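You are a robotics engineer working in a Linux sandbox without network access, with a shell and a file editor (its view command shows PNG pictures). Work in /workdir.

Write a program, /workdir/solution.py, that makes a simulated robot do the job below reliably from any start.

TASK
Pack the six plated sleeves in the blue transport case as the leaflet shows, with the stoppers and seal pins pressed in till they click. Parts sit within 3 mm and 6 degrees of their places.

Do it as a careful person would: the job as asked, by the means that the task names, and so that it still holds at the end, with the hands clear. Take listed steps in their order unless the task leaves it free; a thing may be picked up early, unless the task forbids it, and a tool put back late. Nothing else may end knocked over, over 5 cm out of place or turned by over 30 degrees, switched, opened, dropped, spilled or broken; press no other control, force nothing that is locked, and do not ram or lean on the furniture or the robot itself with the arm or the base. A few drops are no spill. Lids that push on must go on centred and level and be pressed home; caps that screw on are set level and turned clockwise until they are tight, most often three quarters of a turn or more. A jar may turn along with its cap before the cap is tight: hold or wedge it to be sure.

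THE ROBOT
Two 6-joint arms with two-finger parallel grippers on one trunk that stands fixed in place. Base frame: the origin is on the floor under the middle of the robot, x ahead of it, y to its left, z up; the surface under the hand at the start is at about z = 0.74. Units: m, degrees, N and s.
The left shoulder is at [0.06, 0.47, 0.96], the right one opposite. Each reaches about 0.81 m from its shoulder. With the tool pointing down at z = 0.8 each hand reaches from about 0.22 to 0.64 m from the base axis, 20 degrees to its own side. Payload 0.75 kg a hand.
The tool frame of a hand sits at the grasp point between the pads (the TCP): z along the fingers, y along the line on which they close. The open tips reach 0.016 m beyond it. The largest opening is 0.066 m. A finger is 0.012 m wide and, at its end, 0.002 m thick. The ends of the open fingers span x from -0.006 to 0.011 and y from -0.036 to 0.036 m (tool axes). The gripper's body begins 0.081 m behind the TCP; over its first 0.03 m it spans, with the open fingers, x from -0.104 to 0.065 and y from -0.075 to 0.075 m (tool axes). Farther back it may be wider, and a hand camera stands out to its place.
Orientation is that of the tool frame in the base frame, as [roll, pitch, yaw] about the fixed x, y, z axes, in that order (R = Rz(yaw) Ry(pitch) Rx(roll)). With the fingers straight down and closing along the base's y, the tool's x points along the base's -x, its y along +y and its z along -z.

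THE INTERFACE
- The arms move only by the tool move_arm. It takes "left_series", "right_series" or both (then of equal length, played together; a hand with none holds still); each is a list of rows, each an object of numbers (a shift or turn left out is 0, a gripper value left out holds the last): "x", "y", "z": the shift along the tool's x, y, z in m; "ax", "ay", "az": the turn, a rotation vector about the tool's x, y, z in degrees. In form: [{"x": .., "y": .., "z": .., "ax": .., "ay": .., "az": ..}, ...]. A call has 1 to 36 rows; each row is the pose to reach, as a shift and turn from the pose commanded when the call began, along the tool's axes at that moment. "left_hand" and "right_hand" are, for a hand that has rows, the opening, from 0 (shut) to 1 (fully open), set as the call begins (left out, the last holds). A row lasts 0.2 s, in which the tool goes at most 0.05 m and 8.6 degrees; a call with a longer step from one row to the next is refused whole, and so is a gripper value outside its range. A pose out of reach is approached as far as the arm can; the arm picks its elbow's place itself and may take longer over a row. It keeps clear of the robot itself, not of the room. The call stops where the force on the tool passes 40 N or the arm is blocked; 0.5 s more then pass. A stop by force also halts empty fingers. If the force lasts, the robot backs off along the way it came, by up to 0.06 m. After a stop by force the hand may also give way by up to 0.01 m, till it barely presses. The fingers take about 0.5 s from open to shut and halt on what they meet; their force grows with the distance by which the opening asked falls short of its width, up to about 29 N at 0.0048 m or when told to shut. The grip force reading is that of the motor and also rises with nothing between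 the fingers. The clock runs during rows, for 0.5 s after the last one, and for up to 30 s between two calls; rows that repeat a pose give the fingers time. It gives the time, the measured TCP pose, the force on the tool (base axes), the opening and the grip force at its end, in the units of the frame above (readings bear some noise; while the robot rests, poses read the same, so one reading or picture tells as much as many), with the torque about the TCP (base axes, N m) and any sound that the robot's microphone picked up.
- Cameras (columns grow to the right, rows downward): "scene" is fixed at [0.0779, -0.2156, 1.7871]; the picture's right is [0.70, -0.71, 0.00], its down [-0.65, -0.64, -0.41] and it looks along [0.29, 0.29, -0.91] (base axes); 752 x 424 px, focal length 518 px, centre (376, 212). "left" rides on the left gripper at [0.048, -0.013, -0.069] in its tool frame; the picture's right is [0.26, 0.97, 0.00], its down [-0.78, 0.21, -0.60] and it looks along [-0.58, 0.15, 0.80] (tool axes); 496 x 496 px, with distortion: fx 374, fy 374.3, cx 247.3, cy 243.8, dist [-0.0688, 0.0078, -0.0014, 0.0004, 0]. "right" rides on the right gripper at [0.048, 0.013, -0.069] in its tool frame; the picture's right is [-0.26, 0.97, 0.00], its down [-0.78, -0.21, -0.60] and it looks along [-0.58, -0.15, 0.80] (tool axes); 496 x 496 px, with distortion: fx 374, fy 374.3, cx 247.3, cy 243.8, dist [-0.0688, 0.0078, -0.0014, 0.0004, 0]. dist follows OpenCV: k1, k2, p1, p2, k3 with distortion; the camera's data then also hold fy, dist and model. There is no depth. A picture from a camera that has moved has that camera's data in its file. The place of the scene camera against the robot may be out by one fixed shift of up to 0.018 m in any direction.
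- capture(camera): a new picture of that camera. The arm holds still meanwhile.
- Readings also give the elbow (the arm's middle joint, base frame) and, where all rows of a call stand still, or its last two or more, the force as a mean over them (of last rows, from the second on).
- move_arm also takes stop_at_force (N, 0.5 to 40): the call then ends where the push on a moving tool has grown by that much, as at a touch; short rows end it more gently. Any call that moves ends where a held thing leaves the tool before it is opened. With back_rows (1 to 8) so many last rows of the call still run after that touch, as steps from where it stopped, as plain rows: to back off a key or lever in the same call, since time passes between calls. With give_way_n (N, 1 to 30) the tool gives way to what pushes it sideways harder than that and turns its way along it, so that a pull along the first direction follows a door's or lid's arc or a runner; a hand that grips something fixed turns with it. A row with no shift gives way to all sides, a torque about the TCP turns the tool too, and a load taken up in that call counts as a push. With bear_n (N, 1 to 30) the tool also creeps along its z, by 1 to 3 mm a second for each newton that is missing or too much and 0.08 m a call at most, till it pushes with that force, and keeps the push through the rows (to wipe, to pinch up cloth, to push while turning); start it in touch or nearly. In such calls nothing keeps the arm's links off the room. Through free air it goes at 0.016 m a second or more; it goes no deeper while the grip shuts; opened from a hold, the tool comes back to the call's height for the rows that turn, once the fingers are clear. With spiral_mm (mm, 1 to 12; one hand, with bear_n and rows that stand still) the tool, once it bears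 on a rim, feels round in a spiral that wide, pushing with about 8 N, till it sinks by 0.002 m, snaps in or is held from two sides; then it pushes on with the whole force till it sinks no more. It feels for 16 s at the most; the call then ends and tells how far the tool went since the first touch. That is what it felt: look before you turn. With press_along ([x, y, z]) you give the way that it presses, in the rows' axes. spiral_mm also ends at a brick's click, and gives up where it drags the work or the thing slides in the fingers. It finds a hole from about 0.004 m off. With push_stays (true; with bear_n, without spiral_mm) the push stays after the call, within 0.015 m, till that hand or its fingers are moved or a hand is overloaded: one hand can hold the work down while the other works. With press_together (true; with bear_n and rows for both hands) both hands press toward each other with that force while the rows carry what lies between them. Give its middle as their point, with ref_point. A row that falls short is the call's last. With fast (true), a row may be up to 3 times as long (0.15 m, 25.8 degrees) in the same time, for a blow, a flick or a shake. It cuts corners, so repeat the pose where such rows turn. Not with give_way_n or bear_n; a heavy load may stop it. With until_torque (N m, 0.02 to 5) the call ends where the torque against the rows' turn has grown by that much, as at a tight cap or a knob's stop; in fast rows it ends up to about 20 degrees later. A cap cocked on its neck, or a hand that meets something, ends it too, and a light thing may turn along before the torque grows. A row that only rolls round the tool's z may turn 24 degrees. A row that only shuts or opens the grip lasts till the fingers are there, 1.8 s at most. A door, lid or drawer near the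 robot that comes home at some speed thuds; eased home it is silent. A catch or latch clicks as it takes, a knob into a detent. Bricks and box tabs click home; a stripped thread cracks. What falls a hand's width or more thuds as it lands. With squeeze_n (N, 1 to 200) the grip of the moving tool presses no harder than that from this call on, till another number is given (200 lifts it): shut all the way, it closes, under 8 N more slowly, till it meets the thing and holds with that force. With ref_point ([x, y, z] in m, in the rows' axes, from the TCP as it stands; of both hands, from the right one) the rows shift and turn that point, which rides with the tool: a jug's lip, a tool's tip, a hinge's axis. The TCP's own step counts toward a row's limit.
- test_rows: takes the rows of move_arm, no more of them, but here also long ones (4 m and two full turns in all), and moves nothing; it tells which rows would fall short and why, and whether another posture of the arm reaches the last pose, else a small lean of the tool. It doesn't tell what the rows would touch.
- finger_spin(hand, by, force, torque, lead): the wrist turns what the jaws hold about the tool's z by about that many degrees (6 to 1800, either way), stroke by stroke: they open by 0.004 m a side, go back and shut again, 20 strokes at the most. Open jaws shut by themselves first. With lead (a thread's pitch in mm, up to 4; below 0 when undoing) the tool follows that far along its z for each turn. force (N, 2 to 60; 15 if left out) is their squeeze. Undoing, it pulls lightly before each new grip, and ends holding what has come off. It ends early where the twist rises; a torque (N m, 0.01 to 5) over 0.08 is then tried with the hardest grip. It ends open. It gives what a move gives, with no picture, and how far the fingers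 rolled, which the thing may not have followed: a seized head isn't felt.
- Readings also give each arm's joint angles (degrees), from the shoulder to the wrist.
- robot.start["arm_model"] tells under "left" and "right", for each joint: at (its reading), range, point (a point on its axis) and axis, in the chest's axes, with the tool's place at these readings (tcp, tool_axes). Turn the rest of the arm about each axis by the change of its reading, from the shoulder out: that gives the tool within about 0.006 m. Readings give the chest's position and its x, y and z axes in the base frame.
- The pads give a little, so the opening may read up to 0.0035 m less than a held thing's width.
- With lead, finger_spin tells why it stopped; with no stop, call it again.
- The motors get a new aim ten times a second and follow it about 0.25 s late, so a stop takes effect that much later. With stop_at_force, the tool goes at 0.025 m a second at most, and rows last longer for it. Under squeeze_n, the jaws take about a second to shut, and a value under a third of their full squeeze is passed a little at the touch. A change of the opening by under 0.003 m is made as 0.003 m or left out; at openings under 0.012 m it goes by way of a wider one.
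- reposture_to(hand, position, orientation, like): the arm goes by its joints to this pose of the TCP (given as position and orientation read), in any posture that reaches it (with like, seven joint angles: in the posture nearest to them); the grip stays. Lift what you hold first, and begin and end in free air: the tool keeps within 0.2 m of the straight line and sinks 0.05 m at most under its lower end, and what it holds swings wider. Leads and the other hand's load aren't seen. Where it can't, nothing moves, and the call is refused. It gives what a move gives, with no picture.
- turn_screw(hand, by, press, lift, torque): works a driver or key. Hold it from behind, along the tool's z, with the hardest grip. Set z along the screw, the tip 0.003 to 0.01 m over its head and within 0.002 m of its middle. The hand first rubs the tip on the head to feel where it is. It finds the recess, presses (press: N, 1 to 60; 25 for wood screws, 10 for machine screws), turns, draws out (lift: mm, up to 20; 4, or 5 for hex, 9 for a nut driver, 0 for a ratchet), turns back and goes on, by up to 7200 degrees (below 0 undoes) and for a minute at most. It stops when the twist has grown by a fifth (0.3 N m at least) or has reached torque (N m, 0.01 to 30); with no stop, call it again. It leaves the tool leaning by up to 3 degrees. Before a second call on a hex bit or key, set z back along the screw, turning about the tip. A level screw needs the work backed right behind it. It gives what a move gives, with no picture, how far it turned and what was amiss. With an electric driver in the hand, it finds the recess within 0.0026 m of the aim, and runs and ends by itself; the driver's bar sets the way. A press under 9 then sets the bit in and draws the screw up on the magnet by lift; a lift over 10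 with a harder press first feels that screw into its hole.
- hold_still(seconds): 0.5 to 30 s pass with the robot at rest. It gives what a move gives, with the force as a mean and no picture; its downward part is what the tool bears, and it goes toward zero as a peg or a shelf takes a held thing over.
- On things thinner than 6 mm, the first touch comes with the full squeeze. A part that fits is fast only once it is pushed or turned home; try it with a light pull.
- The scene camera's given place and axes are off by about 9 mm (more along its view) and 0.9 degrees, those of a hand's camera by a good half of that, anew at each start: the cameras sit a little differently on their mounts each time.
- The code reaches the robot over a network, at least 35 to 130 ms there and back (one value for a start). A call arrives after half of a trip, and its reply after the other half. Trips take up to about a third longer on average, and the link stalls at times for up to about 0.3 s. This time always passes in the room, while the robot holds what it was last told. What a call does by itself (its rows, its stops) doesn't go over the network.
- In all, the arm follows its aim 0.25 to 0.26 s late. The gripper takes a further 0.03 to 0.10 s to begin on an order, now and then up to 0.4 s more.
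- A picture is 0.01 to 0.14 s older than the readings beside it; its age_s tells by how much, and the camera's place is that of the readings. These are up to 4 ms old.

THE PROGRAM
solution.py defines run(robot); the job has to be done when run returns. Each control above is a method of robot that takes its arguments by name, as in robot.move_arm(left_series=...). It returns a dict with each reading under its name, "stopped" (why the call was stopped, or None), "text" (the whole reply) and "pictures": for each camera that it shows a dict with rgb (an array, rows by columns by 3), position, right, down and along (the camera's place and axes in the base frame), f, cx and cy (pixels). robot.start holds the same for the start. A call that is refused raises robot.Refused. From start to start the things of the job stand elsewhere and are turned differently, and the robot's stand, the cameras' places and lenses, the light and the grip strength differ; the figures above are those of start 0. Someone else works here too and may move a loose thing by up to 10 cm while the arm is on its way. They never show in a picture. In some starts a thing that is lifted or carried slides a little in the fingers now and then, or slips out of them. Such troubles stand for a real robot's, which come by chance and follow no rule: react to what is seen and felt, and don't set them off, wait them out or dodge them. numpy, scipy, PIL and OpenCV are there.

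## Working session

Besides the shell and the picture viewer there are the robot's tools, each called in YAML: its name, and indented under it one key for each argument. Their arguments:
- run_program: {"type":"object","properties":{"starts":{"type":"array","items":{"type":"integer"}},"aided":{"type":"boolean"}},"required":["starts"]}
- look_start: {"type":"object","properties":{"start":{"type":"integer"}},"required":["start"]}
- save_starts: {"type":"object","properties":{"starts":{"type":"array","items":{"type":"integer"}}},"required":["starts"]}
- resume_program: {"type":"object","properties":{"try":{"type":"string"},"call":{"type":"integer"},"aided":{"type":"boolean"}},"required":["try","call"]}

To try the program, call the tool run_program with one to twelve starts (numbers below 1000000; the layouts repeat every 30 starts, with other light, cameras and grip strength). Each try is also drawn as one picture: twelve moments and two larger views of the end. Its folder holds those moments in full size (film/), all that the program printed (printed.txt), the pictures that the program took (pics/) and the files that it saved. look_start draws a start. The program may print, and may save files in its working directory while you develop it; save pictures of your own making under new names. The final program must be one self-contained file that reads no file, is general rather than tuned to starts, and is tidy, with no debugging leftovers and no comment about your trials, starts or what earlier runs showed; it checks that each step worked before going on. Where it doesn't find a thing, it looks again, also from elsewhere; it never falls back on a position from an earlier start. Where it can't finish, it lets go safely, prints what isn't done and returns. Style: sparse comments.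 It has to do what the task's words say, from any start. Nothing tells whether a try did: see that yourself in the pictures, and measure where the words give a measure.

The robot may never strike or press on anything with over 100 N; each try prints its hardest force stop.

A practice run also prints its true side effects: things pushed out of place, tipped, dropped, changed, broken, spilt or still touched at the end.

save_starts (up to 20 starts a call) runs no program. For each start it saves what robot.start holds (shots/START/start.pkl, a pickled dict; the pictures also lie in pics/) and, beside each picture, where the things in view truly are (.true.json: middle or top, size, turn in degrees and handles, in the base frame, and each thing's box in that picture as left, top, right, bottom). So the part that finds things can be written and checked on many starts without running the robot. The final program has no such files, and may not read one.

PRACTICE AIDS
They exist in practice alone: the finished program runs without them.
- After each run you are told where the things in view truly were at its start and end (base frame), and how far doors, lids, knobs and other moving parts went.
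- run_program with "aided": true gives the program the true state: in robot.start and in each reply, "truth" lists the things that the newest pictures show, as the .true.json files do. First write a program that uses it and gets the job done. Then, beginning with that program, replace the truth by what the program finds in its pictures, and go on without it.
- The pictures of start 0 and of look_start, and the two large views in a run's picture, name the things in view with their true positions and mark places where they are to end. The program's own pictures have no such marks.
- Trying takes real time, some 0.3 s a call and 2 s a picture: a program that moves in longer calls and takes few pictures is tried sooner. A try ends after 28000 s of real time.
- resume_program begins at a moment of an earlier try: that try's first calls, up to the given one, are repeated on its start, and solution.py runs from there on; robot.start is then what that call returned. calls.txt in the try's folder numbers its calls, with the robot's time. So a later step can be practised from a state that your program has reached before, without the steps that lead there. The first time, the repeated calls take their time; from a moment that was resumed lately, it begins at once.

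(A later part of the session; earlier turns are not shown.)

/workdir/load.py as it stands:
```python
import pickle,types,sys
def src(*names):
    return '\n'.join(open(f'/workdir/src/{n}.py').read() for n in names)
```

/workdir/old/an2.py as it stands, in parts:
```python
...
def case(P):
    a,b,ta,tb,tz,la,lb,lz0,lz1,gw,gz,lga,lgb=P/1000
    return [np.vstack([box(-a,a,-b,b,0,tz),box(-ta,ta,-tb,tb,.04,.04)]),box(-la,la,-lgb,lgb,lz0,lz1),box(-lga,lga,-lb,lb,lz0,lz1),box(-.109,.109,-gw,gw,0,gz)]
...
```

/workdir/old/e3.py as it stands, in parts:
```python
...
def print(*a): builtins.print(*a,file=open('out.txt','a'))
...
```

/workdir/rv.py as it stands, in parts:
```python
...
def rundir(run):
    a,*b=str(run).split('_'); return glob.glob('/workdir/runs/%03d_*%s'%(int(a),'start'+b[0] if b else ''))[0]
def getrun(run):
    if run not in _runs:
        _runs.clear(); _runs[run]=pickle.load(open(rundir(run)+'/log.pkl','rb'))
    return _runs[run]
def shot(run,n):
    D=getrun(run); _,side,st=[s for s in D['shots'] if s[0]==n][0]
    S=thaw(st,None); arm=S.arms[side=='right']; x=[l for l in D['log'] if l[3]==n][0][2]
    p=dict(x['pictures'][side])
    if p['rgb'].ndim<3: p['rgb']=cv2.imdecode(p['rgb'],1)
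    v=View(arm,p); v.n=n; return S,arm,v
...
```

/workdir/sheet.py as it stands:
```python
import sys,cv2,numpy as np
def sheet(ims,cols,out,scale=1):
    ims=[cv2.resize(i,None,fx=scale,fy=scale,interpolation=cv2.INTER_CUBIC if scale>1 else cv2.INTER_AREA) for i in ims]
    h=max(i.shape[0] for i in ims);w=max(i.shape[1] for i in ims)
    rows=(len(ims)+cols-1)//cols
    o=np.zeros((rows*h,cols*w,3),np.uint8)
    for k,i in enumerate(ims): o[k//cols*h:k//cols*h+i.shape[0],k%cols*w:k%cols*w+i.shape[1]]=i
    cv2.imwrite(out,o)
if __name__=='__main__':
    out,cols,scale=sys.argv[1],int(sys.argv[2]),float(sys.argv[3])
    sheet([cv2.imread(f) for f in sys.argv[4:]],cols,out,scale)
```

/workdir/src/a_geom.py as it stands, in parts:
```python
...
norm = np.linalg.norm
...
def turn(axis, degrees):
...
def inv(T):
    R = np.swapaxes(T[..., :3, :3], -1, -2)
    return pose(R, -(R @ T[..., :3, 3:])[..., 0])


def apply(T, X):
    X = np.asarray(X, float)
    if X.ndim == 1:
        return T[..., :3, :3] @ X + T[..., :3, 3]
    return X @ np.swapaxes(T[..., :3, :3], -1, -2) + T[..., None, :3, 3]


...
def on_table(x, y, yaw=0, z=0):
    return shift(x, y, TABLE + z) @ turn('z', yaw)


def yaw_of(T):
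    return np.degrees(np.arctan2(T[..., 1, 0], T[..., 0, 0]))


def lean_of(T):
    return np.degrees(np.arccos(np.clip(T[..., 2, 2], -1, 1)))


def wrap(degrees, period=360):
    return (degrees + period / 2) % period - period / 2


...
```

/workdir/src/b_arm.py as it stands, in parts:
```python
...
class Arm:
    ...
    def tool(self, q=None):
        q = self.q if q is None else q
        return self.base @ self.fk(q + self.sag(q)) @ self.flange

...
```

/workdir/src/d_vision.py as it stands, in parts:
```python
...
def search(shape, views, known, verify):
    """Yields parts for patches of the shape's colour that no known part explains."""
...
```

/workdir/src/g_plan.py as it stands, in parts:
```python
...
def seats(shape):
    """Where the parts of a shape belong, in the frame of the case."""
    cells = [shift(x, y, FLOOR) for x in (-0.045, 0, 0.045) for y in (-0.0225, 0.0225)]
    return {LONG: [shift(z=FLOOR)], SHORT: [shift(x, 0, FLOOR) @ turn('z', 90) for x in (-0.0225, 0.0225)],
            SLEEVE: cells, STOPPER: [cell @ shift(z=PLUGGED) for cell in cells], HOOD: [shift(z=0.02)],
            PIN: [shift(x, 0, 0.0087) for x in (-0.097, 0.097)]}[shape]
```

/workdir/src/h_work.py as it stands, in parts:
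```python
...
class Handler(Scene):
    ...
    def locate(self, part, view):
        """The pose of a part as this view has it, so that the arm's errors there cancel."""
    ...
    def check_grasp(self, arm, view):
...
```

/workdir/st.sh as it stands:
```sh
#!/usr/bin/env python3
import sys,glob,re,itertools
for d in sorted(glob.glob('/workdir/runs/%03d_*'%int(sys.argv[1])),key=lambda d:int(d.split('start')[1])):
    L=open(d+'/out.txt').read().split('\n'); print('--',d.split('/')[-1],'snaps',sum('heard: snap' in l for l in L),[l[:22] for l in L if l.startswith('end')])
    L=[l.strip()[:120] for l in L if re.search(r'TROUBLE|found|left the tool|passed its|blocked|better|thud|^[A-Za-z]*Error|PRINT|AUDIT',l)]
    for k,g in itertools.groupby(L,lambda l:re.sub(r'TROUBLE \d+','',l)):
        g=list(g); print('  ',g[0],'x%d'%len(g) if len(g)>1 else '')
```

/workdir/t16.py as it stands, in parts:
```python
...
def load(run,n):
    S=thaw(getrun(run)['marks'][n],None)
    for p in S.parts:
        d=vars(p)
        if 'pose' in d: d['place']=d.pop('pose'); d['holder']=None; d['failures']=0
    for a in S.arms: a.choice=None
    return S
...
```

```bash
cd /workdir && ./st.sh 21; awk '/== call 5[6-9][0-9]/,/== call 640/' runs/021_start4/out.txt | cut -c1-170 | head -120
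```

```text
-- 021_start0 snaps 6 ['end real 1214 cpu 33 [']
   better None 7.485665007362632 
   TROUBLE 210 the short divider does not slide in 
   TROUBLE 502 the stopper does not enter its hole x3
   TROUBLE 794 the seal pin does not enter its hole x4
   SystemError: too many troubles 
-- 021_start1 snaps 7 ['end real 1460 cpu 34 [']
   better (array([0.43, 0.1 ]), np.float64(119.99999999999999), []) 8.809077888953302 
   TROUBLE 470 the stopper does not enter its hole x2
   TROUBLE 829 the seal pin does not enter its hole x6
   SystemError: too many troubles 
-- 021_start2 snaps 6 ['end real 1260 cpu 36 [']
   better (array([0.43, 0.1 ]), np.float64(90.0), []) 7.072185163728712 
   TROUBLE 521 the stopper does not enter its hole x4
   TROUBLE 781 the hood does not slide on x4
   SystemError: no way to pack the seal pin 
-- 021_start3 snaps 6 ['end real 1135 cpu 29 [']
   better (array([ 0.46, -0.02]), np.float64(75.0), []) 17.231651026273788 
   TROUBLE 161 the long divider does not slide in 
   TROUBLE 572 the stopper does not enter its hole x7
   SystemError: too many troubles 
-- 021_start4 snaps 3 ["end real 976 cpu 30 ['"]
   better (array([0.45, 0.02]), np.float64(90.0), []) 11.435728669375376 
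   TROUBLE 585 the stopper does not enter its hole x8
   SystemError: too many troubles 
-- 021_start8 snaps 3 ["end real 969 cpu 30 ['"]
   better (array([0.4 , 0.06]), np.float64(135.0), []) 9.661170708938647 
   TROUBLE 232 the short divider does not slide in 
   TROUBLE 479 the stopper does not enter its hole x7
   SystemError: too many troubles 
== call 562 t 975.7 real 822 stopper
   right [ 0.36 -0.12  0.75] goal 1 cost 4.9 grasp [ 0.   0.  16.4] tilt 20
   measure 564 stopper 66 68 [-0.1  0.3 -0.1 -0.  -0.   0. ] sd [0.19 0.64 0.49]
   measure 566 stopper 93 93 [ 0.1 -0.1 -0.4  0.  -0.  -0. ] sd [0.09 0.24 0.36]
    settle 3 [-1.14  0.01 -6.07  0.23  0.34 -0.25]
    settle 2 [-0.02  0.64 -0.79  0.2   0.12 -0.09]
   gripped 0.0125 [-0.3  0.5 -0.7 -0.1 -0.1 -0.3] q [ 42.82  30.69 108.8   27.81  29.85 -65.81]
   in hand 576 stopper [(56, 60), (55, 60), (55, 60)] [-0.3  0.  -0.1 -0.  -0.2  0. ] w 0.0125
== call 576 t 998.4 real 839 stopper
   right [ 0.36 -0.12  0.79] goal 1 cost 4.6 grasp [ 0.   0.  16.4] tilt 20
   in hand 578 stopper [(47, 57), (51, 59), (53, 59)] [ 0.1  0.  -0.  -0.   0.5  0. ] w 0.0125
   measure 578 case 54 58 [ 0.3  0.1  0.1 -0.  -0.1  0. ] sd [0.34 0.8  0.6 ]
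   off [-0.8 -1.3 -0.6 -0.5  0.3 -0.4]
    settle 3 [-0.5  -0.45  1.33 -0.13  0.27 -0.14]
    lower [0.25 0.25 7.73] Fz 3.3
    lower [1.24 1.46 6.72] Fz 7.0
    lower [0.66 0.63 6.65] Fz 4.7
    lower [1.55 1.56 5.92] Fz 6.8
== call 585 t 1012.7 real 854 stopper
TROUBLE 585 the stopper does not enter its hole
== call 586 t 1015.9 real 857 stopper
   right [0.43 0.02 0.83] goal 1 cost 4.9 grasp [ 0.   0.  16.4] tilt 20
   in hand 588 stopper [(51, 59), (53, 61), (50, 60)] [ 0.   0.  -0.1 -0.   0.4  0. ] w 0.0125
   measure 588 case 52 55 [-0.2 -0.2  0.  -0.  -0.1 -0. ] sd [0.35 0.82 0.61]
   off [ 0.9 -1.3 -1.1 -0.8 -0.1  0. ]
    settle 3 [ 0.2   0.51  1.04  0.31 -0.37  0.02]
    lower [ 0.09 -0.33  7.3 ] Fz 3.4
    lower [0.57 0.55 6.33] Fz 5.1
    lower [0.81 0.89 6.35] Fz 6.2
== call 594 t 1024.9 real 867 stopper
TROUBLE 594 the stopper does not enter its hole
== call 595 t 1028.1 real 870 stopper
   right [0.43 0.02 0.83] goal 1 cost 5.1 grasp [ 0.   0.  16.4] tilt 20
   in hand 597 stopper [(48, 58), (49, 58), (50, 58)] [ 0.   0.  -0.1 -0.   0.5  0. ] w 0.0125
   measure 597 case 52 55 [ 0.4  0.1  0.1  0.  -0.1 -0.1] sd [0.39 0.83 0.62]
   off [-0.2 -0.5 -0.1 -0.5  0.   0.1]
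    settle 2 [ 0.24  0.33  0.53  0.44 -0.1  -0.25]
    lower [0.42 1.11 8.57] Fz 3.3
    lower [0.57 1.82 7.81] Fz 5.4
    lower [0.57 1.82 7.71] Fz 6.2
== call 602 t 1035.9 real 880 stopper
TROUBLE 602 the stopper does not enter its hole
== call 603 t 1039.1 real 882 stopper
   right [0.43 0.02 0.83] goal 1 cost 5.6 grasp [ 0.   0.  16.4] tilt 20
   in hand 605 stopper [(48, 57), (48, 57), (50, 57)] [ 0.   0.  -0.1 -0.   0.3  0. ] w 0.0125
   measure 605 case 53 57 [-0.4  0.1  0.1  0.  -0.1  0.1] sd [0.42 0.87 0.64]
   off [-0.1 -0.3  0.3 -0.3  0.2 -0. ]
    settle 2 [ 0.13  0.28 -0.33 -0.12 -0.25  0.12]
    lower [0.63 0.25 8.54] Fz 1.7
    lower [1.06 0.87 7.38] Fz 5.1
    lower [1.43 1.45 7.3 ] Fz 4.9
    lower [0.91 0.83 7.26] Fz 3.3
== call 611 t 1048.0 real 893 stopper
TROUBLE 611 the stopper does not enter its hole
== call 612 t 1051.2 real 896 stopper
   right [0.43 0.02 0.83] goal 1 cost 5.6 grasp [ 0.   0.  16.4] tilt 20
   in hand 614 stopper [(41, 59), (50, 61), (49, 61)] [ 0.8  0.   1.4 -0.1  0.5 -0. ] w 0.0125
   measure 614 case 52 56 [ 0.1  0.1  0.   0.  -0.1 -0. ] sd [0.42 0.86 0.64]
   off [ 0.1 -0.1 -1.8 -0.6  0.1 -0.2]
    settle 8 [-0.83 -0.69 -1.41  0.23 -0.22 -0.27]
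    lower [ 0.17 -0.13  8.23] Fz -3.0
    lower [1.41 1.51 8.01] Fz 5.1
    lower [1.24 0.83 7.58] Fz 4.4
== call 625 t 1066.1 real 912 stopper
TROUBLE 625 the stopper does not enter its hole
== call 626 t 1069.3 real 916 stopper
   right [0.43 0.02 0.83] goal 0 cost 5.9 grasp [ 0.   0.  16.4] tilt 20
   in hand 628 stopper [(59, 65), (58, 63), (57, 63)] [-0.  -0.   0.2  0.  -0.5 -0. ] w 0.0125
   measure 628 case 31 32 [-0.3 -0.1  0.1  0.1  0.  -0. ] sd [0.79 1.37 1.32]
   off [-0.9  1.1  0.7  0.7 -0.1  0.3]
    settle 1 [ 0.48  0.27  0.81  0.    0.1  -0.11]
    lower [1.86 1.46 8.15] Fz 2.5
    lower [1.96 1.72 7.97] Fz -0.8
    lower [1.62 1.48 7.98] Fz 5.1
== call 632 t 1077.2 real 928 stopper
TROUBLE 632 the stopper does not enter its hole
== call 633 t 1080.4 real 931 stopper
   right [0.47 0.02 0.83] goal 1 cost 5.8 grasp [ 0.   0.  16.4] tilt 20
   in hand 635 stopper [(54, 60), (54, 59), (53, 58)] [-0.   0.  -0.1  0.   0.  -0. ] w 0.0125
   measure 635 case 52 54 [ 0.4  0.   0.1  0.  -0.1  0. ] sd [0.46 0.9  0.68]
   off [ 0.5  0.4  1.4 -0.  -0.1  0.1]
    settle 3 [ 0.26  0.15  1.1  -0.13 -0.02 -0.08]
    lower [-0.43 -0.41  7.77] Fz 2.3
    lower [0.47 0.42 6.8 ] Fz 5.3
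    lower [0.45 0.34 6.68] Fz 5.2
== call 641 t 1090.9 real 944 stopper
TROUBLE 641 the stopper does not enter its hole
== call 642 t 1094.1 real 946 stopper
   right [0.43 0.02 0.83] goal 1 cost 4.7 grasp [ 0.   0.  16.4] tilt 20
   in hand 644 stopper [(55, 61), (55, 61), (55, 61)] [ 0. -0.  0. -0.  0.  0.] w 0.0125
   measure 644 case 52 55 [ 0.1  0.3  0.3  0.  -0.1 -0.2] sd [0.41 0.87 0.64]
   off [ 0.7 -1.4 -1.5 -0.3 -0.  -0.3]
    settle 2 [ 0.4   0.52  1.11 -0.15 -0.17  0.38]
    lower [-0.89 -1.21  6.75] Fz 2.0
    lower [1.19 1.38 6.65] Fz 3.7
    lower [1.64 1.48 6.57] Fz 5.5
== call 649 t 1101.8 real 956 stopper
TROUBLE 649 the stopper does not enter its hole
== call 650 t 1105.0 real 960 stopper
   right [0.43 0.02 0.83] goal 1 cost 5.4 grasp [ 0.   0.  16.4] tilt 20
   in hand 652 stopper [(54, 61), (55, 60), (55, 61)] [ 0.   0.  -0.  -0.   0.2  0. ] w 0.0125
   measure 652 case 52 55 [-0.3 -0.2  0.   0.  -0.1  0.2] sd [0.42 0.85 0.65]
   off [ 0.3 -0.9 -0.2 -0.4  0.2 -0.4]
    settle 5 [ 0.33  0.57  0.67  0.15 -0.3  -0.25]
    lower [1.04 0.9  7.68] Fz 5.0
    lower [1.47 1.63 7.62] Fz 5.3
    lower [1.47 1.63 7.52] Fz 6.2
Traceback (most recent call last):
  File "solution.py", line 1537, in pack
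    self.advance(shape)
    ~~~~~~~~~~~~^^^^^^^
  File "solution.py", line 1498, in advance
    {LONG: self.slot_in, SHORT: self.slot_in, SLEEVE: self.stand_in, STOPPER: self.press_in,
    ~~~~~~~~~~~~~~~~~~~~~~~~~~~~~~~~~~~~~~~~~~~~~~~~~~~~~~~~~~~~~~~~~~~~~~~~~~~~~~~~~~~~~~~~
  File "solution.py", line 1339, in press_in
    raise Trouble(f'the {shape.name} does not enter its hole')
<run_path>.Trouble: the stopper does not enter its hole
```

```bash
cd /workdir && cat > t17.py <<'EOF'
from rv import *
D=getrun('21_4')
x=[l for l in D['log'] if l[3]==578][0][2]
T=x['truth']; 
print(type(T)); 
T=T['things'] if isinstance(T,dict) else T
for t in T: print({k:v for k,v in t.items() if k!='box'})
EOF
python3 t17.py; cat devtools.py
```

```text
<class 'list'>
{'name': 'transport case', 'centre': [0.45, 0.013, 0.76], 'size': [0.218, 0.101, 0.04], 'yaw': -90.0, 'tilt': 0, 'foot_top_z': [0.74, 0.78]}
{'name': 'long divider', 'centre': [0.45, 0.013, 0.761], 'size': [0.131, 0.003, 0.034], 'yaw': -90.0, 'tilt': 0, 'foot_top_z': [0.744, 0.778]}
{'name': 'short divider', 'centre': [0.45, 0.035, 0.761], 'size': [0.086, 0.003, 0.034], 'yaw': 0.0, 'tilt': 0, 'foot_top_z': [0.744, 0.778]}
{'name': 'short divider', 'centre': [0.451, -0.01, 0.761], 'size': [0.086, 0.003, 0.034], 'yaw': 0.0, 'tilt': 0, 'foot_top_z': [0.744, 0.778]}
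{'name': 'plated sleeve', 'centre': [0.473, 0.057, 0.773], 'size': [0.034, 0.034, 0.058], 'yaw': -57.0, 'tilt': 0, 'foot_top_z': [0.744, 0.802]}
{'name': 'plated sleeve', 'centre': [0.429, -0.031, 0.773], 'size': [0.034, 0.034, 0.058], 'yaw': 77.0, 'tilt': 0, 'foot_top_z': [0.744, 0.802]}
{'name': 'plated sleeve', 'centre': [0.473, -0.032, 0.773], 'size': [0.034, 0.034, 0.058], 'yaw': -55.0, 'tilt': 0, 'foot_top_z': [0.744, 0.802]}
{'name': 'plated sleeve', 'centre': [0.429, 0.057, 0.773], 'size': [0.034, 0.034, 0.058], 'yaw': 95.0, 'tilt': 0, 'foot_top_z': [0.744, 0.802]}
{'name': 'plated sleeve', 'centre': [0.429, 0.012, 0.773], 'size': [0.034, 0.034, 0.058], 'yaw': -35.0, 'tilt': 0, 'foot_top_z': [0.744, 0.802]}
{'name': 'plated sleeve', 'centre': [0.473, 0.012, 0.773], 'size': [0.034, 0.034, 0.058], 'yaw': 32.0, 'tilt': 0, 'foot_top_z': [0.744, 0.802]}
{'name': 'clear hood', 'centre': [0.669, -0.318, 0.784], 'size': [0.218, 0.1, 0.088], 'yaw': 25.0, 'tilt': 0, 'foot_top_z': [0.74, 0.828]}
{'name': 'green stopper', 'centre': [0.429, 0.057, 0.805], 'size': [0.03, 0.03, 0.026], 'yaw': -91.0, 'tilt': 0, 'foot_top_z': [0.792, 0.818]}
{'name': 'green stopper', 'centre': [0.427, 0.013, 0.827], 'size': [0.03, 0.03, 0.026], 'yaw': -120.0, 'tilt': 0, 'foot_top_z': [0.814, 0.84]}
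{'name': 'green stopper', 'centre': [0.379, -0.27, 0.753], 'size': [0.03, 0.03, 0.026], 'yaw': 117.0, 'tilt': 0, 'foot_top_z': [0.74, 0.766]}
{'name': 'green stopper', 'centre': [0.429, -0.031, 0.805], 'size': [0.03, 0.03, 0.026], 'yaw': -36.0, 'tilt': 0, 'foot_top_z': [0.792, 0.818]}
{'name': 'green stopper', 'centre': [0.394, -0.2, 0.753], 'size': [0.03, 0.03, 0.026], 'yaw': -5.0, 'tilt': 0, 'foot_top_z': [0.74, 0.766]}
from load import *
from sheet import sheet
import cv2,numpy as np
np.set_printoptions(precision=2,suppress=True,linewidth=200)
def canvas(v,scale=1): return cv2.resize((255*(np.clip(v.image,0,255)/255.)**.75).astype(np.uint8)[...,::-1],None,fx=scale,fy=scale,interpolation=cv2.INTER_CUBIC)
def dots(im,uv,col,scale=1,r=0):
    for p in (uv+.5)*scale-.5: cv2.circle(im,tuple(np.round(p).astype(int).tolist()),r,col,-1)
def overlay(v,parts,scale=1,edges=True,im=None):
    im=canvas(v,scale) if im is None else im
    for p in parts:
        T=v.from_world@p.pose; X,N=v.contour(p.shape,T,2); pr=lambda X:v.pixels(X@T[:3,:3].T+T[:3,3])
        dots(im,pr(X),(0,255,255),scale)
        if edges:
            X,N,e,n=v.edges(p.shape,p.pose,[o for o in parts if o is not p],3); uv=pr(X); dots(im,uv+N*(e-(N*uv).sum(1))[:,None],(0,0,255),scale,int(scale>1))
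    return im
from scipy.optimize import least_squares
def sdist(v,solids,T,pts):
    out=np.full(len(pts),1e9)
    for s in solids:
        C=s@T[:3,:3].T+T[:3,3]
        if C[:,2].min()<.008: continue
        uv=v.pixels(C); i=cv2.convexHull(uv.astype(np.float32),returnPoints=False)[:,0]; j=np.roll(i,-1)
        d=uv[j]-uv[i]; n=d[:,::-1]*[1,-1]/(np.linalg.norm(d,axis=1)[:,None]+1e-9); n*=np.sign((n*(uv[i]-uv[i].mean(0))).sum())
        out=np.minimum(out,(pts@n.T-(n*uv[i]).sum(1)).max(1))
    return out
def fitdims(make,P0,sig,reaches=(8,4,3),f=.6):
    """make(P)-> list of (view, shape, pose, others)"""
    P0=np.array(P0,float);P=P0.copy();sig=np.array(sig,float)
    for reach in reaches:
        pts=[]
        for v,s,T,o in make(P):
            X,N,e,n=v.edges(s,T,o,reach); W=v.from_world@T; uv=v.pixels(X@W[:3,:3].T+W[:3,3]); pts.append(uv+N*(e-(N*uv).sum(1))[:,None])
        def res(z):
            r=np.concatenate([sdist(v,s.solids,v.from_world@T,p) for (v,s,T,o),p in zip(make(P0+z*sig),pts) if len(p)]); sc=max(f,reach/5)
            return np.r_[r/(1+(r/sc)**2)**.35/sc*.5,z]
        def jac(z):
            r=res(z); return np.array([(res(z+e*.02)-r)/.02 for e in np.eye(len(z))]).T
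        s=least_squares(res,(P-P0)/sig,jac,max_nfev=6); P=P0+s.x*sig
    print('n',len(s.fun),'med px',np.median(abs(s.fun))*2*f)
    return P
def fitfree(make,P0,sig,views,poses,twist,rounds=4,reach=3):
    """shape params with a free pose per view"""
    P0=np.array(P0,float);P=P0.copy();sig=np.array(sig,float)
    for rnd in range(rounds):
        s=make(P); ds=[make(P+np.eye(len(P))[k]*.05) for k in range(len(P))]
        Hs=np.diag(1/sig**2); gs=(P-P0)/sig**2; med=[];back=[]
        for k,v in enumerate(views):
            X,N,e,n=v.edges(s,poses[k],[],reach); W=v.from_world@poses[k]; uv=v.pixels(X@W[:3,:3].T+W[:3,3]); p=uv+N*(e-(N*uv).sum(1))[:,None]
            if len(p)<30: back.append(None); continue
            r=sdist(v,s.solids,W,p); w=.3/(.4**2+r**2); med.append(np.median(abs(r)))
            Jp=np.array([sdist(v,d.solids,W,p)-r for d in ds]).T/.05; Jt=np.array([sdist(v,s.solids,W@twist(e*5e-5),p)-r for e in np.eye(6)]).T/5e-5
            A=np.linalg.inv(Jt.T@(Jt*w[:,None])+np.eye(6)*1e3)@(Jt.T*w); back.append((A@r,A@Jp)); Jq=Jp-Jt@(A@Jp)
            Hs+=Jq.T@(Jq*w[:,None]); gs+=Jq.T@(w*r)
        d=-np.linalg.solve(Hs,gs); P+=d
        for k,b in enumerate(back):
            if b: poses[k]=poses[k]@twist(-b[0]-b[1]@d)
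        print('med',np.mean(med).round(3))
    return P
class Lite:
    def __init__(s,solids,colour): s.solids=[x*.001 for x in solids]; s.planes=[]; s.colour=colour
```

```bash
cd /workdir && cat > t17.py <<'EOF'
import rv
from rv import *
import re
rv.dbg=lambda *a:None
def tru(D,n):
    T=[l for l in D['log'] if l[3]==n][0][2]['truth']; return T
for st in (0,1,2,3,4,8):
    run='21_%d'%st; D=getrun(run); L=open(rundir(run)+'/out.txt').read().split('\n')
    print('start',st)
    for i,l in enumerate(L):
        m=re.match(r'\s+in hand (\d+) (stopper|seal pin)',l)
        if m and L[i+1].strip().startswith('measure') and 'off' in L[i+2] and 'settle' in L[i+3] and 'lower' in L[i+4]:
            n=int(m.group(1)); S,arm,v=shot(run,n); T=tru(D,n)
            S.check_grasp(arm,v); case=S.locate(S.case,v); held=arm.load.pose
            sh=arm.load.shape
            seat=min((case@s for s in seats(sh)),key=lambda s:norm((s-held)[:2,3]))
            mid=apply(held,sh.centre)
            tc=[t for t in T if 'case' in t['name']]
            ts=min([t for t in T if sh.name.split()[-1] in t['name'] and 'block' not in t['name']],key=lambda t:norm(np.array(t['centre'])-mid))
            if not tc: print(n,'no case'); continue
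            tc=tc[0]
            yaw=yaw_of(case); ty=yaw+wrap(tc['yaw']-yaw,180)
            tcase=on_table(*tc['centre'][:2],ty)
            tseat=tcase@inv(case)@seat
            sl=[t for t in T if 'sleeve' in t['name'] and norm(np.array(t['centre'])[:2]-tseat[:2,3])<.01]
            az=yaw_of(arm.tool()@turn('y',180)); R=turn('z',-az)[:3,:3]
            bel=mid-seat[:3,3]; tr=np.array(ts['centre'])-tseat[:3,3]
            out=[];j=i+4
            while 'lower' in L[j]: out.append(L[j]); j+=1
            ok='TROUBLE' not in ' '.join(L[j:j+2])
            vis=R@(tr-bel)*1e3
            slo=R@(np.r_[sl[0]['centre'][:2],tseat[2,3]]-tseat[:3,3])*1e3 if sl else np.zeros(3)
            f=lambda s:R@np.array([float(x) for x in re.search(r'\[(.*?)\]',s).group(1).split()])
            print(n,arm.side[0],sh.name[:4],'tilt %3.0f'%(180-lean_of(arm.tool())),'OK ' if ok else 'BAD','viserr',vis.round(1),'sleeve',slo[:2].round(1),'first',f(out[0]).round(1),'last',f(out[-1]).round(1),'net',(vis+f(out[0])-slo)[:2].round(1))
EOF
python3 t17.py
```

```text
start 0
456 l stop tilt  10 OK  viserr [ 0.8 -0.5  0.5] sleeve [ 0.3 -1.1] first [-0.6  0.5  6.9] last [0.2 0.2 0.7] net [-0.   1.1]
495 r stop tilt  24 BAD viserr [ 69.9  54.6 -21.9] sleeve [-0.4 -1. ] first [0.7 0.1 8.2] last [1.6 0.4 6.8] net [71.  55.7]
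505 r stop tilt  25 BAD viserr [ 69.2  54.2 -23.1] sleeve [ 0.3 -0.4] first [ 0.2 -0.1  8.2] last [ 2.1 -0.5  5.9] net [69.2 54.5]
515 r stop tilt  24 OK  viserr [ 71.2  57.3 -22.4] sleeve [ 0.3 -0.4] first [-0.4  0.5  6.7] last [ 0.5 -0.8  0.8] net [70.4 58.2]
557 l stop tilt  19 OK  viserr [ 1.   0.2 -0.6] sleeve [0.4 0.3] first [0.1 0.6 5.3] last [-0.   0.6 -0.4] net [0.7 0.5]
590 l stop tilt  15 BAD viserr [1.3 0.6 0.2] sleeve [ 1.1 -0.3] first [-0.7 -0.8  7.6] last [ 2.  -0.2  5.3] net [-0.5  0. ]
601 l stop tilt  16 OK  viserr [ 0.6  0.2 -0.4] sleeve [ 1.1 -0.3] first [0.1 0.6 8.5] last [0.5 0.5 1.2] net [-0.4  1.1]
637 l stop tilt  19 OK  viserr [ 0.4  0.8 -0.3] sleeve [0.4 0.3] first [ 0.1  0.1 10.2] last [ 1.  -0.2  2.4] net [0.1 0.6]
673 r stop tilt  29 OK  viserr [ 0.8 -1.2 -1. ] sleeve [ 1.  -1.1] first [-0.1 -0.3  4.1] last [ 0.1 -0.2  0.2] net [-0.3 -0.3]
788 r seal tilt  34 BAD viserr [-150.7  157.   -43.9] sleeve [0. 0.] first [-0.6  0.7 13.7] last [-0.8  0.8 13.7] net [-151.3  157.7]
797 r seal tilt  32 BAD viserr [-155.3  151.4  -45.9] sleeve [0. 0.] first [-0.9 -1.4 13.9] last [-3.6 -0.3 10.3] net [-156.1  150. ]
807 r seal tilt  32 BAD viserr [-153.5  153.9  -43.6] sleeve [0. 0.] first [-0.4 -0.1 14.1] last [-1.1  0.5 14. ] net [-153.9  153.8]
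819 r seal tilt  32 BAD viserr [-153.6  153.8  -42.8] sleeve [0. 0.] first [-0.4  0.7 14. ] last [-1.2  1.6 13.6] net [-154.   154.5]
827 r seal tilt  32 OK  viserr [-155.5  154.4  -42.4] sleeve [0. 0.] first [-0.3 -1.6 13.7] last [-3.2 -0.5  9.3] net [-155.8  152.8]
start 1
464 r stop tilt  25 BAD viserr [ 0.4  0.3 -0.4] sleeve [-0.7 -0.4] first [-0.2  1.2  7.2] last [1.2 0.6 6.6] net [0.8 1.9]
473 r stop tilt  24 OK  viserr [0.  0.2 0.4] sleeve [-0.6 -0.5] first [-0.1  0.5  6.3] last [-0.6 -0.9 -0.2] net [0.6 1.2]
511 r stop tilt  32 OK  viserr [-2.   0.2  0.1] sleeve [-0.9  0.1] first [-0.6 -0.1  6.6] last [-0.8 -0.6  0.8] net [-1.8  0.1]
555 r stop tilt  34 OK  viserr [-1.2 -0.  -0.1] sleeve [-0.2 -0.2] first [ 0.2 -0.4  6.5] last [ 0.1 -0.   0.4] net [-0.8 -0.2]
590 r stop tilt  34 OK  viserr [-20.1 -39.2 -20.9] sleeve [0.2 0.1] first [-0.4 -1.   6.7] last [ 0.1 -1.1 -0.4] net [-20.8 -40.4]
624 r stop tilt  37 OK  viserr [-0.3  0.4  0.1] sleeve [ 0.9 -0.1] first [-0.5 -0.1  6.6] last [ 0.  -0.6  0.1] net [-1.6  0.3]
681 l stop tilt   6 BAD viserr [ 0.5 -0.3  0.4] sleeve [0.9 0.5] first [ 0.6 -0.4  6.6] last [ 2.1 -0.   4.7] net [ 0.1 -1.2]
692 l stop tilt   6 OK  viserr [-0.2  0.5  0.7] sleeve [0.3 1.3] first [0.8 0.5 8.2] last [0.9 0.4 0.1] net [ 0.3 -0.3]
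822 l seal tilt  56 BAD viserr [ 0.2 -0.6  0.8] sleeve [0. 0.] first [-0.1 -0.3 13.3] last [-0.6  0.9  8.7] net [ 0.1 -0.9]
832 l seal tilt  56 OK  viserr [ 0.8 -1.1 -0.1] sleeve [0. 0.] first [ 0.4  0.2 12.3] last [0.6 0.6 7.3] net [ 1.2 -0.9]Traceback (most recent call last):
  File "/workdir/t17.py", line 19, in <module>
    ts=min([t for t in T if sh.name.split()[-1] in t['name'] and 'block' not in t['name']],key=lambda t:norm(np.array(t['centre'])-mid))
ValueError: min() iterable argument is empty
```

```bash
cd /workdir && awk '/== call 7[0-9][0-9].*hood/,0' runs/021_start0/out.txt | cut -c1-170 | head -130
```

```text
== call 710 t 1163.6 real 976 hood
   right [ 0.35 -0.27  0.81] goal 0 cost 6.5 grasp [ 0.   0.  71.6] tilt 40
   in hand 713 hood [(72, 72), (72, 72), (72, 72)] [-0.  -0.  -0.   0.1 -0.   0. ] w 0.0154
   off [ 0.7  0.8  0.9  0.1 -0.1  0.1]
    settle 3 [ 0.31  1.27  0.73  0.91  0.15 -0.17]
    lower [-1.15 -0.53 26.91] Fz 0.5
    lower [ 0.02 -0.81 23.03] Fz 1.5
    lower [ 0.45 -0.55 20.44] Fz 1.6
    lower [ 0.64 -0.31 17.65] Fz 1.2
    lower [-0.39 -0.93 13.89] Fz 1.6
    lower [ 1.68  1.53 14.22] Fz 0.5
    lower [ 1.48  0.59 11.95] Fz -0.1
    lower [-0.22  0.26  9.08] Fz -0.8
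    lower [2.06 1.42 6.71] Fz -0.9
    lower [-0.82 -0.1   2.99] Fz 1.1
    lower [ 1.4  -0.24  1.06] Fz -0.5
    lower [0.94 0.3  1.2 ] Fz -0.6
    lower [0.84 0.31 1.  ] Fz 0.8
    settle 2 [ 0.11  0.2  -0.31 -0.02  0.16 -0.02]
    lower [ 0.48 -0.18 22.41] Fz -0.5
    lower [ 0.65  0.38 19.88] Fz 0.3
    lower [ 0.27  0.11 18.39] Fz 1.7
    lower [ 0.63  0.03 14.83] Fz 0.1
    lower [ 0.44  0.61 11.54] Fz 1.2
    lower [-0.54 -0.73  6.65] Fz -0.5
    lower [-0.43 -0.81  3.1 ] Fz -0.1
    lower [ 0.67 -0.01  2.52] Fz 1.8
    lower [0.97 0.58 2.68] Fz 2.4
   measure 744 case 0 0 [0. 0. 0. 0. 0. 0.] sd [4.  4.  1.5]
   measure 744 hood 0 0 [0. 0. 0. 0. 0. 0.] sd [4.  4.  1.5]
   TRUE clear hood [ 0.  0. 44.] 180.0 [0.76, 0.848]
== call 745 t 1209.1 real 1024 seal pin
   left [ 0.36 -0.    0.75] goal None cost 13.2 grasp [ 1.4  0.  24. ] tilt 105
   measure 750 seal pin 56 56 [ 0.5  0.4  0.3 -0.  -0.  -0.2] sd [0.61 0.15 0.8 ]
   measure 752 seal pin 75 75 [-0.5 -0.   0.3 -0.  -0.1  0. ] sd [0.41 0.09 0.57]
    settle 3 [ 0.57  0.98 -3.85  0.59 -0.47 -0.27]
    settle 0 [ 0.34 -0.38 -0.53 -0.04 -0.02 -0.02]
   gripped 0.0165 [ 0.7 -0.3 -0.6  0.1  0.1 -0.2] q [-60.06  48.69  72.66  11.73  47.37 -47.24]
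   in hand 760 seal pin [(49, 50), (51, 52), (51, 52)] [-0.  -0.  -0.1 -0.  -0.4  0. ] w 0.0165
== call 760 t 1239.9 real 1046 seal pin
   left [ 0.36 -0.    0.78] goal None cost 12.8 grasp [ 1.4  0.  24. ] tilt 105
   in hand 762 seal pin [(49, 51), (50, 51), (50, 51)] [ 0.  -0.   0.  -0.  -0.2  0. ] w 0.0165
   off [ 0.4 -1.2 -0.3  0.3 -0.1  0. ]
    bring [-0.7 -0.3  1.3  0.2 -0.4  0. ] Fz 2.2
    settle 0 [-0.42  1.29 -1.75  0.35  0.21  0.2 ]
    lower [-0.59 -0.43  2.81] Fz 2.4
    lower [-1.03  0.11  0.88] Fz 2.0
== call 767 t 1253.2 real 1057 seal pin
   right [ 0.35 -0.03  0.75] goal 0 cost 6.8 grasp [ 1. -0. 24.] tilt 40
   measure 771 seal pin 47 55 [ 1.4  1.6  0.1  0.   0.  -0.1] sd [0.29 1.2  0.46]
   measure 773 seal pin 63 74 [-0.3 -0.7 -0.   0.1  0.1 -0.1] sd [0.28 0.5  0.29]
    settle 3 [ 0.21  0.13 -3.2   1.08  0.36  0.26]
    settle 1 [-0.38  0.71  0.01  0.34  0.29 -0.18]
   gripped 0.0165 [ 0.6 -0.1 -0.7 -0.1  0.4 -0.2] q [  37.77   49.39   87.84   63.78   55.29 -127.42]
   in hand 781 seal pin [(16, 32), (16, 32), (20, 34)] [-0.   0.   0.  -0.   0.1 -0. ] w 0.0165
== call 781 t 1284.5 real 1081 seal pin
   right [ 0.35 -0.03  0.78] goal 0 cost 5.1 grasp [ 1. -0. 24.] tilt 40
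   in hand 784 seal pin [(22, 33), (24, 34), (31, 34)] [ 1.3 -0.1 -0.7  1.7  8.4 -0.2] w 0.0165
   measure 784 case 28 30 [-0.   0.6  0.  -0.  -0.   0. ] sd [4.   0.46 1.49]
   off [ 4.7  2.3  2.3  1.1 -8.6  0.2]
    settle 2 [-0.93 -0.15  0.07 -2.32  0.08  0.23]
   in hand 788 seal pin [(31, 33), (32, 34), (33, 34)] [-0. -0. -0. -0.  0. -0.] w 0.0165
   measure 788 case 0 0 [0. 0. 0. 0. 0. 0.] sd [4.  4.  1.5]
   off [ 0.4 -0.2 -0.3 -0.5 -2.  -0. ]
    settle 4 [ 0.58  0.6   1.68 -0.59  0.63  0.34]
    lower [ 0.52  0.76 13.74] Fz 6.0
    lower [ 0.62  0.96 13.74] Fz 6.6
== call 794 t 1306.0 real 1111 seal pin
TROUBLE 794 the seal pin does not enter its hole
== call 795 t 1309.2 real 1116 seal pin
   right [ 0.47 -0.05  0.79] goal 0 cost 5.4 grasp [ 1. -0. 24.] tilt 40
   in hand 797 seal pin [(32, 33), (31, 33), (33, 35)] [-0. -0.  0.  0.  0. -0.] w 0.0165
   measure 797 case 0 0 [0. 0. 0. 0. 0. 0.] sd [4.  4.  1.5]
   off [-0.8 -1.6  1.7 -0.1  0.  -1.3]
    settle 2 [ 0.12 -0.14 -0.61  0.06  0.59  0.38]
    lower [-1.52  0.63 13.94] Fz 4.6
    lower [-0.1   2.52 12.15] Fz 4.1
    lower [-1.    3.44 10.95] Fz 5.2
    lower [-1.03  3.51 10.49] Fz 4.8
    lower [-0.91  3.52 10.28] Fz 5.5
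== call 804 t 1319.9 real 1138 seal pin
TROUBLE 804 the seal pin does not enter its hole
== call 805 t 1323.1 real 1143 seal pin
   right [ 0.47 -0.05  0.79] goal 0 cost 5.3 grasp [ 1. -0. 24.] tilt 40
   in hand 807 seal pin [(32, 34), (32, 34), (34, 34)] [ 0. -0. -0.  0.  0. -0.] w 0.0165
   measure 807 case 0 0 [0. 0. 0. 0. 0. 0.] sd [4.  4.  1.5]
   off [ 0.7  0.6 -0.7  0.1  0.1 -1.1]
    settle 6 [-0.34 -0.12  0.59 -0.02  0.75  0.69]
    lower [-0.14  0.38 14.06] Fz 5.2
    lower [ 0.16  0.75 13.98] Fz 6.9
    lower [ 0.26  1.15 13.98] Fz 6.0
== call 816 t 1336.3 real 1169 seal pin
TROUBLE 816 the seal pin does not enter its hole
== call 817 t 1339.5 real 1172 seal pin
   right [ 0.47 -0.05  0.79] goal 0 cost 5.5 grasp [ 1. -0. 24.] tilt 40
   in hand 819 seal pin [(29, 33), (31, 33), (31, 33)] [-0.2  0.  -0.1  0.   0.1  0. ] w 0.0165
   measure 819 case 0 0 [0. 0. 0. 0. 0. 0.] sd [4.  4.  1.5]
   off [ 0.4  0.3 -1.4  0.1  0.  -1. ]
    settle 3 [-0.49  0.51  1.01  0.29  0.91  0.24]
    lower [ 0.61  0.49 14.02] Fz 5.0
    lower [ 1.37  1.46 13.62] Fz 7.4
== call 824 t 1347.8 real 1187 seal pin
TROUBLE 824 the seal pin does not enter its hole
== call 825 t 1351.0 real 1193 seal pin
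   right [ 0.47 -0.05  0.79] goal 0 cost 6.7 grasp [ 1. -0. 24.] tilt 40
   in hand 827 seal pin [(29, 33), (31, 33), (30, 33)] [-0.  0. -0.  0.  0.  0.] w 0.0165
   measure 827 case 0 0 [0. 0. 0. 0. 0. 0.] sd [4.  4.  1.5]
   off [-0.3  2.  -1.9  0.3 -0.1 -1.3]
    settle 2 [ 0.22  0.55 -0.41  0.1   0.85  0.84]
    lower [-1.65  0.04 13.69] Fz 3.6
    lower [ 1.44  1.79 13.11] Fz 2.2
    lower [-1.11  1.73 10.46] Fz 3.2
    lower [-1.84  2.36  8.83] Fz 4.2
    lower [-1.05  2.95  9.25] Fz 5.5
    lower [-1.06  3.03  9.28] Fz 7.0
Traceback (most recent call last):
  File "solution.py", line 1537, in pack
    self.advance(shape)
    ~~~~~~~~~~~~^^^^^^^
  File "solution.py", line 1498, in advance
    {LONG: self.slot_in, SHORT: self.slot_in, SLEEVE: self.stand_in, STOPPER: self.press_in,
    ~~~~~~~~~~~~~~~~~~~~~~~~~~~~~~~~~~~~~~~~~~~~~~~~~~~~~~~~~~~~~~~~~~~~~~~~~~~~~~~~~~~~~~~~
  File "solution.py", line 1339, in press_in
    raise Trouble(f'the {shape.name} does not enter its hole')
<run_path>.Trouble: the seal pin does not enter its hole

During handling of the above exception, another exception occurred:
```

```bash
cd /workdir && awk '/== call 8[0-9][0-9].*pin/,0' runs/021_start1/out.txt | cut -c1-170 | head -150
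```

```text
== call 804 t 1319.3 real 1139 seal pin
   left [0.48 0.25 0.75] goal 1 cost 7.4 grasp [ 1.2  0.  24. ] tilt 55
   measure 807 seal pin 61 64 [ 0.8  0.1  0.2  0.  -0.  -0.2] sd [0.17 0.15 0.92]
   measure 809 seal pin 77 78 [ 0.1 -0.1  0.5  0.  -0.   0. ] sd [0.09 0.13 0.64]
    settle 3 [ 1.02 -1.   -5.11 -0.6  -0.04  0.33]
    settle 2 [ 0.63 -0.27 -0.02 -0.65 -0.29 -0.04]
   gripped 0.0164 [-0.2  0.5 -0.2 -0.  -0.7 -0. ] q [-12.45  35.45 109.16 -66.01  33.53 -66.98]
   in hand 819 seal pin [(71, 71), (70, 70), (71, 71)] [ 0.3 -0.1  0.3  0.1  0.  -0.1] w 0.0164
== call 819 t 1345.2 real 1160 seal pin
   left [0.48 0.25 0.78] goal 1 cost 6.2 grasp [ 1.2  0.  24. ] tilt 55
   in hand 822 seal pin [(60, 71), (58, 71), (60, 71)] [-0.1 -0.   0.1  0.1  0.  -0.1] w 0.0164
   measure 822 case 12 14 [ 1.6  1.5 -0.6 -0.  -0.1 -0.2] sd [1.19 2.32 1.18]
   off [ 0.   0.2 -0.1 -0.1 -0.  -0.3]
    settle 2 [ 0.16 -0.48 -0.93 -0.91  0.52  0.08]
    lower [-0.19  0.27 13.27] Fz 3.8
    lower [ 0.67  0.36 10.44] Fz 4.0
    lower [0.81 0.06 8.9 ] Fz 7.3
    lower [0.96 0.1  8.79] Fz 7.2
    lower [1.06 0.02 8.68] Fz 8.4
== call 829 t 1364.0 real 1184 seal pin
TROUBLE 829 the seal pin does not enter its hole
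== call 830 t 1367.1 real 1187 seal pin
   left [0.39 0.18 0.79] goal 1 cost 6.5 grasp [ 1.2  0.  24. ] tilt 55
   in hand 832 seal pin [(59, 70), (60, 70), (61, 71)] [-0.1 -0.  -0.1 -0.   0.7  0. ] w 0.0164
   measure 832 case 12 14 [ 1.8  1.1 -0.5 -0.  -0.1  0. ] sd [1.16 2.3  1.21]
   off [-0.3 -0.2  0.9  0.1  0.8 -0.4]
    settle 5 [ 0.26  0.28 -0.25 -1.1   0.88 -0.55]
    lower [-0.06 -0.44 12.29] Fz 3.1
    lower [-0.02 -0.75  8.9 ] Fz 3.3
    lower [ 0.12 -1.02  8.27] Fz 8.2
    lower [ 0.24 -0.85  7.31] Fz 8.9
   [call 845] None ['heard: snap']
    press 16 [-0.01  0.56 -9.5 ] F [ 0.5 -2.  14.4] 1
   measure 849 case 0 0 [0. 0. 0. 0. 0. 0.] sd [4.  4.  1.5]
   measure 849 seal pin 55 56 [ 0.3 -0.   0.1  0.   0.   0. ] sd [0.3  0.65 0.25]
   SEAT [ 96.6  -0.2   8.8  -0.   -0.  120.2]
== call 850 t 1389.5 real 1223 seal pin
   left [0.31 0.12 0.75] goal None cost 13.5 grasp [ 1.5 -0.  24. ] tilt 85
   measure 853 seal pin 56 56 [-0.  -0.2 -0.6  0.  -0.  -0.3] sd [0.56 0.4  0.85]
   measure 855 seal pin 74 75 [-0.4 -0.3 -0.   0.  -0.   0.1] sd [0.26 0.17 0.54]
    settle 3 [ 1.28 -0.92 -3.77  0.14 -0.53 -0.45]
    settle 2 [ 0.02  0.49 -0.03  0.21  0.1   0.23]
   gripped 0.0165 [ 0.5 -0.4  0.   0.3  0.1  0.1] q [-56.51  32.83 103.03   3.35  42.25 -84.42]
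   in hand 865 seal pin [(43, 48), (45, 50), (46, 51)] [ 0.1  0.   0.   0.  -0.4  0. ] w 0.0165
== call 865 t 1415.4 real 1244 seal pin
   left [0.31 0.12 0.78] goal None cost 13.2 grasp [ 1.5 -0.  24. ] tilt 85
   in hand 867 seal pin [(41, 50), (46, 51), (45, 50)] [ 0.1  0.  -0.1  0.  -0.5  0. ] w 0.0165
   off [-0.2 -0.6 -0.2 -0.2  0.6  0.1]
    bring [ 0.2  0.1  0.9 -0.1 -0.2 -0. ] Fz 2.4
    settle 0 [ 0.86  0.4  -0.77  0.07 -0.2  -0.07]
    lower [-0.16  0.36  1.14] Fz 2.9
    lower [-0.48  0.46  0.15] Fz 4.5
== call 872 t 1427.5 real 1253 seal pin
   right [0.34 0.09 0.75] goal 0 cost 7.4 grasp [ 1.1 -0.  24. ] tilt 50
   measure 877 seal pin 53 65 [-2.4  3.3  0.   0.  -0.1  0.7] sd [0.56 0.4  0.73]
   measure 879 seal pin 44 67 [ 0.7  0.1 -0.1  0.  -0.1 -0. ] sd [0.67 0.19 0.53]
    settle 3 [ 0.67  1.65 -3.52  0.35 -0.7   0.15]
    settle 1 [ 0.59 -0.78 -1.08 -0.31 -0.4   0.02]
   gripped 0.0165 [-1.   1.  -0.9 -0.3  0.1  0.1] q [ 74.12  56.76  65.87 -50.01  41.58  89.73]
   in hand 888 seal pin [(0, 36), (27, 34), (28, 35)] [-1.5 -0.  -0.5 -0.2 -1.6 -0.5] w 0.0165
== call 888 t 1460.7 real 1278 seal pin
   right [0.34 0.1  0.78] goal 0 cost 6.0 grasp [ 1.1 -0.  24. ] tilt 50
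   in hand 891 seal pin [(14, 34), (17, 35), (20, 31)] [ 1.   0.2  0.3  0.4 12.3 -1. ] w 0.0165
   measure 891 case 24 33 [ 0.1 -0.2 -0.  -0.   0.  -0.5] sd [1.19 2.05 1.47]
   off [-0.2 -0.8 -0.  -0.3  0.2 -0. ]
    settle 2 [-0.41 -0.21 -1.38  0.72  0.98  0.04]
    lower [-0.25  0.18 13.84] Fz 3.4
    lower [ 0.47 -1.02 10.84] Fz 5.6
    lower [ 0.86 -0.47 10.64] Fz 8.5
    lower [ 1.05 -0.28 10.73] Fz 8.7
== call 897 t 1479.7 real 1303 seal pin
TROUBLE 897 the seal pin does not enter its hole
== call 898 t 1482.9 real 1309 seal pin
   right [0.49 0.02 0.79] goal 0 cost 6.3 grasp [ 1.1 -0.  24. ] tilt 50
   in hand 900 seal pin [(16, 34), (17, 37), (18, 31)] [ 0.2 -0.   0.1 -0.  -0.  -0. ] w 0.0165
   measure 900 case 27 34 [ 0.6  0.   0.   0.  -0.   0.6] sd [1.01 1.79 1.47]
   off [-1.3  1.9 -1.4  0.1  0.3 -0.3]
    settle 4 [0.41 0.49 1.15 0.75 0.6  1.16]
    lower [-0.63 -1.2  10.83] Fz 4.5
    lower [ 0.73 -0.05 10.6 ] Fz 8.4
    lower [ 0.9   0.14 10.59] Fz 9.4
== call 907 t 1493.6 real 1332 seal pin
TROUBLE 907 the seal pin does not enter its hole
== call 908 t 1496.8 real 1337 seal pin
   right [0.48 0.02 0.79] goal 0 cost 6.6 grasp [ 1.1 -0.  24. ] tilt 50
   in hand 910 seal pin [(14, 34), (16, 35), (20, 31)] [ 1.1  0.2  0.3  0.3 12.1 -1.4] w 0.0165
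   measure 910 case 31 34 [ 0.8  1.   0.1 -0.  -0.   0.1] sd [0.99 1.8  1.47]
   off [-1.9  1.4 -0.5 -0.1  0.2 -0.1]
    settle 5 [0.35 0.06 0.04 0.41 0.51 1.19]
    lower [-0.47  0.52 12.21] Fz 3.7
    lower [ 0.34 -0.17 10.78] Fz 7.9
    lower [ 0.8   0.12 10.78] Fz 7.6
    lower [ 1.1   0.18 10.82] Fz 7.5
== call 919 t 1509.8 real 1360 seal pin
TROUBLE 919 the seal pin does not enter its hole
== call 920 t 1513.0 real 1364 seal pin
   right [0.49 0.02 0.79] goal 0 cost 6.8 grasp [ 1.1 -0.  24. ] tilt 50
   in hand 922 seal pin [(16, 34), (19, 35), (21, 31)] [ 0.6  0.  -0.1  1.2  4.1 -1.4] w 0.0165
   measure 922 case 16 35 [ 0.2  0.3  0.  -0.  -0.   0.2] sd [1.35 2.21 1.47]
   off [ 1.3  0.8 -0.6 -0.5 -4.  -0. ]
    settle 2 [ 0.76  0.24  2.54 -2.79  0.75  0.41]
   in hand 926 seal pin [(17, 32), (16, 33), (21, 31)] [-0.   0.  -0.   0.  -0.1  0. ] w 0.0165
   measure 926 case 28 43 [-0.1  0.4  0.   0.  -0.   0.4] sd [0.94 1.7  1.47]
   off [-1.5  1.1 -2.4 -0.6 -2.4 -0.2]
    settle 2 [-0.45 -0.52 -0.48 -2.5   1.34  0.45]
   in hand 930 seal pin [(17, 32), (16, 32), (20, 32)] [-0.  0.  0.  0. -0. -0.] w 0.0165
   measure 930 case 23 33 [-0.2  0.1 -0.  -0.   0.  -0.3] sd [1.08 1.97 1.47]
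   off [ 1.1 -2.   1.8 -1.  -2.8 -0.7]
    settle 2 [ 0.29 -0.38 -0.39 -1.8   1.1   0.37]
    settle 7 [-0.29  0.08 -0.38 -0.15  1.22  1.25]
    lower [ 0.52 -0.51 12.57] Fz 3.2
    lower [ 0.75 -0.06  9.03] Fz 3.3
    lower [1.16 0.56 9.01] Fz 6.5
    lower [1.14 0.56 9.01] Fz 6.9
== call 944 t 1539.0 real 1413 seal pin
TROUBLE 944 the seal pin does not enter its hole
== call 945 t 1542.3 real 1418 seal pin
   right [0.49 0.02 0.8 ] goal 0 cost 7.2 grasp [ 1.1 -0.  24. ] tilt 50
   in hand 947 seal pin [(15, 32), (15, 31), (20, 31)] [ 0.4  0.1  0.8  0.6  8.3 -2. ] w 0.0165
   measure 947 case 24 41 [ 0.4  0.3  0.  -0.   0.  -0.5] sd [1.   1.76 1.47]
   off [ 0.2 -0.6 -1.1 -0.   0.2 -1.9]
    settle 7 [ 0.49 -0.06 -0.48  0.15  0.64  1.41]
    lower [-0.25  0.04 13.05] Fz 3.8
    lower [-0.19 -0.45  9.37] Fz 4.0
    lower [1.1  0.25 9.32] Fz 5.8
    lower [1.39 0.43 9.17] Fz 5.2
== call 958 t 1557.8 real 1451 seal pin
TROUBLE 958 the seal pin does not enter its hole
== call 959 t 1560.9 real 1456 seal pin
   right [0.49 0.02 0.79] goal 0 cost 6.8 grasp [ 1.1 -0.  24. ] tilt 50
   in hand 961 seal pin [(15, 32), (15, 31), (20, 31)] [ 1.3  0.   1.1  1.1 17.9 -0.7] w 0.0165
   measure 961 case 6 39 [ 0. -0. -0. -0.  0. -0.] sd [3.54 2.48 1.48]
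Traceback (most recent call last):
  File "solution.py", line 1537, in pack
    self.advance(shape)
    ~~~~~~~~~~~~^^^^^^^
  File "solution.py", line 1498, in advance
    {LONG: self.slot_in, SHORT: self.slot_in, SLEEVE: self.stand_in, STOPPER: self.press_in,
    ~~~~~~~~~~~~~~~~~~~~~~~~~~~~~~~~~~~~~~~~~~~~~~~~~~~~~~~~~~~~~~~~~~~~~~~~~~~~~~~~~~~~~~~~
  File "solution.py", line 1336, in press_in
    target = self.line_up(move, shift(z=ENTRY[shape] + 0.013))
  File "solution.py", line 1263, in line_up
    target = self.locate(self.case, view) @ seat
             ~~~~~~~~~~~^^^^^^^^^^^^^^^^^
  File "solution.py", line 1202, in locate
    raise Lost(part)
<run_path>.Lost: lost sight of the case
```

```bash
cd /workdir && python3 rv.py 21_1 3 0.9 822 -822 879 888 891 -891 && cp v/a.png v/b.png && python3 rv.py 21_0 3 0.9 744 773 781 784 788 -788
```

```text
(no output)
```

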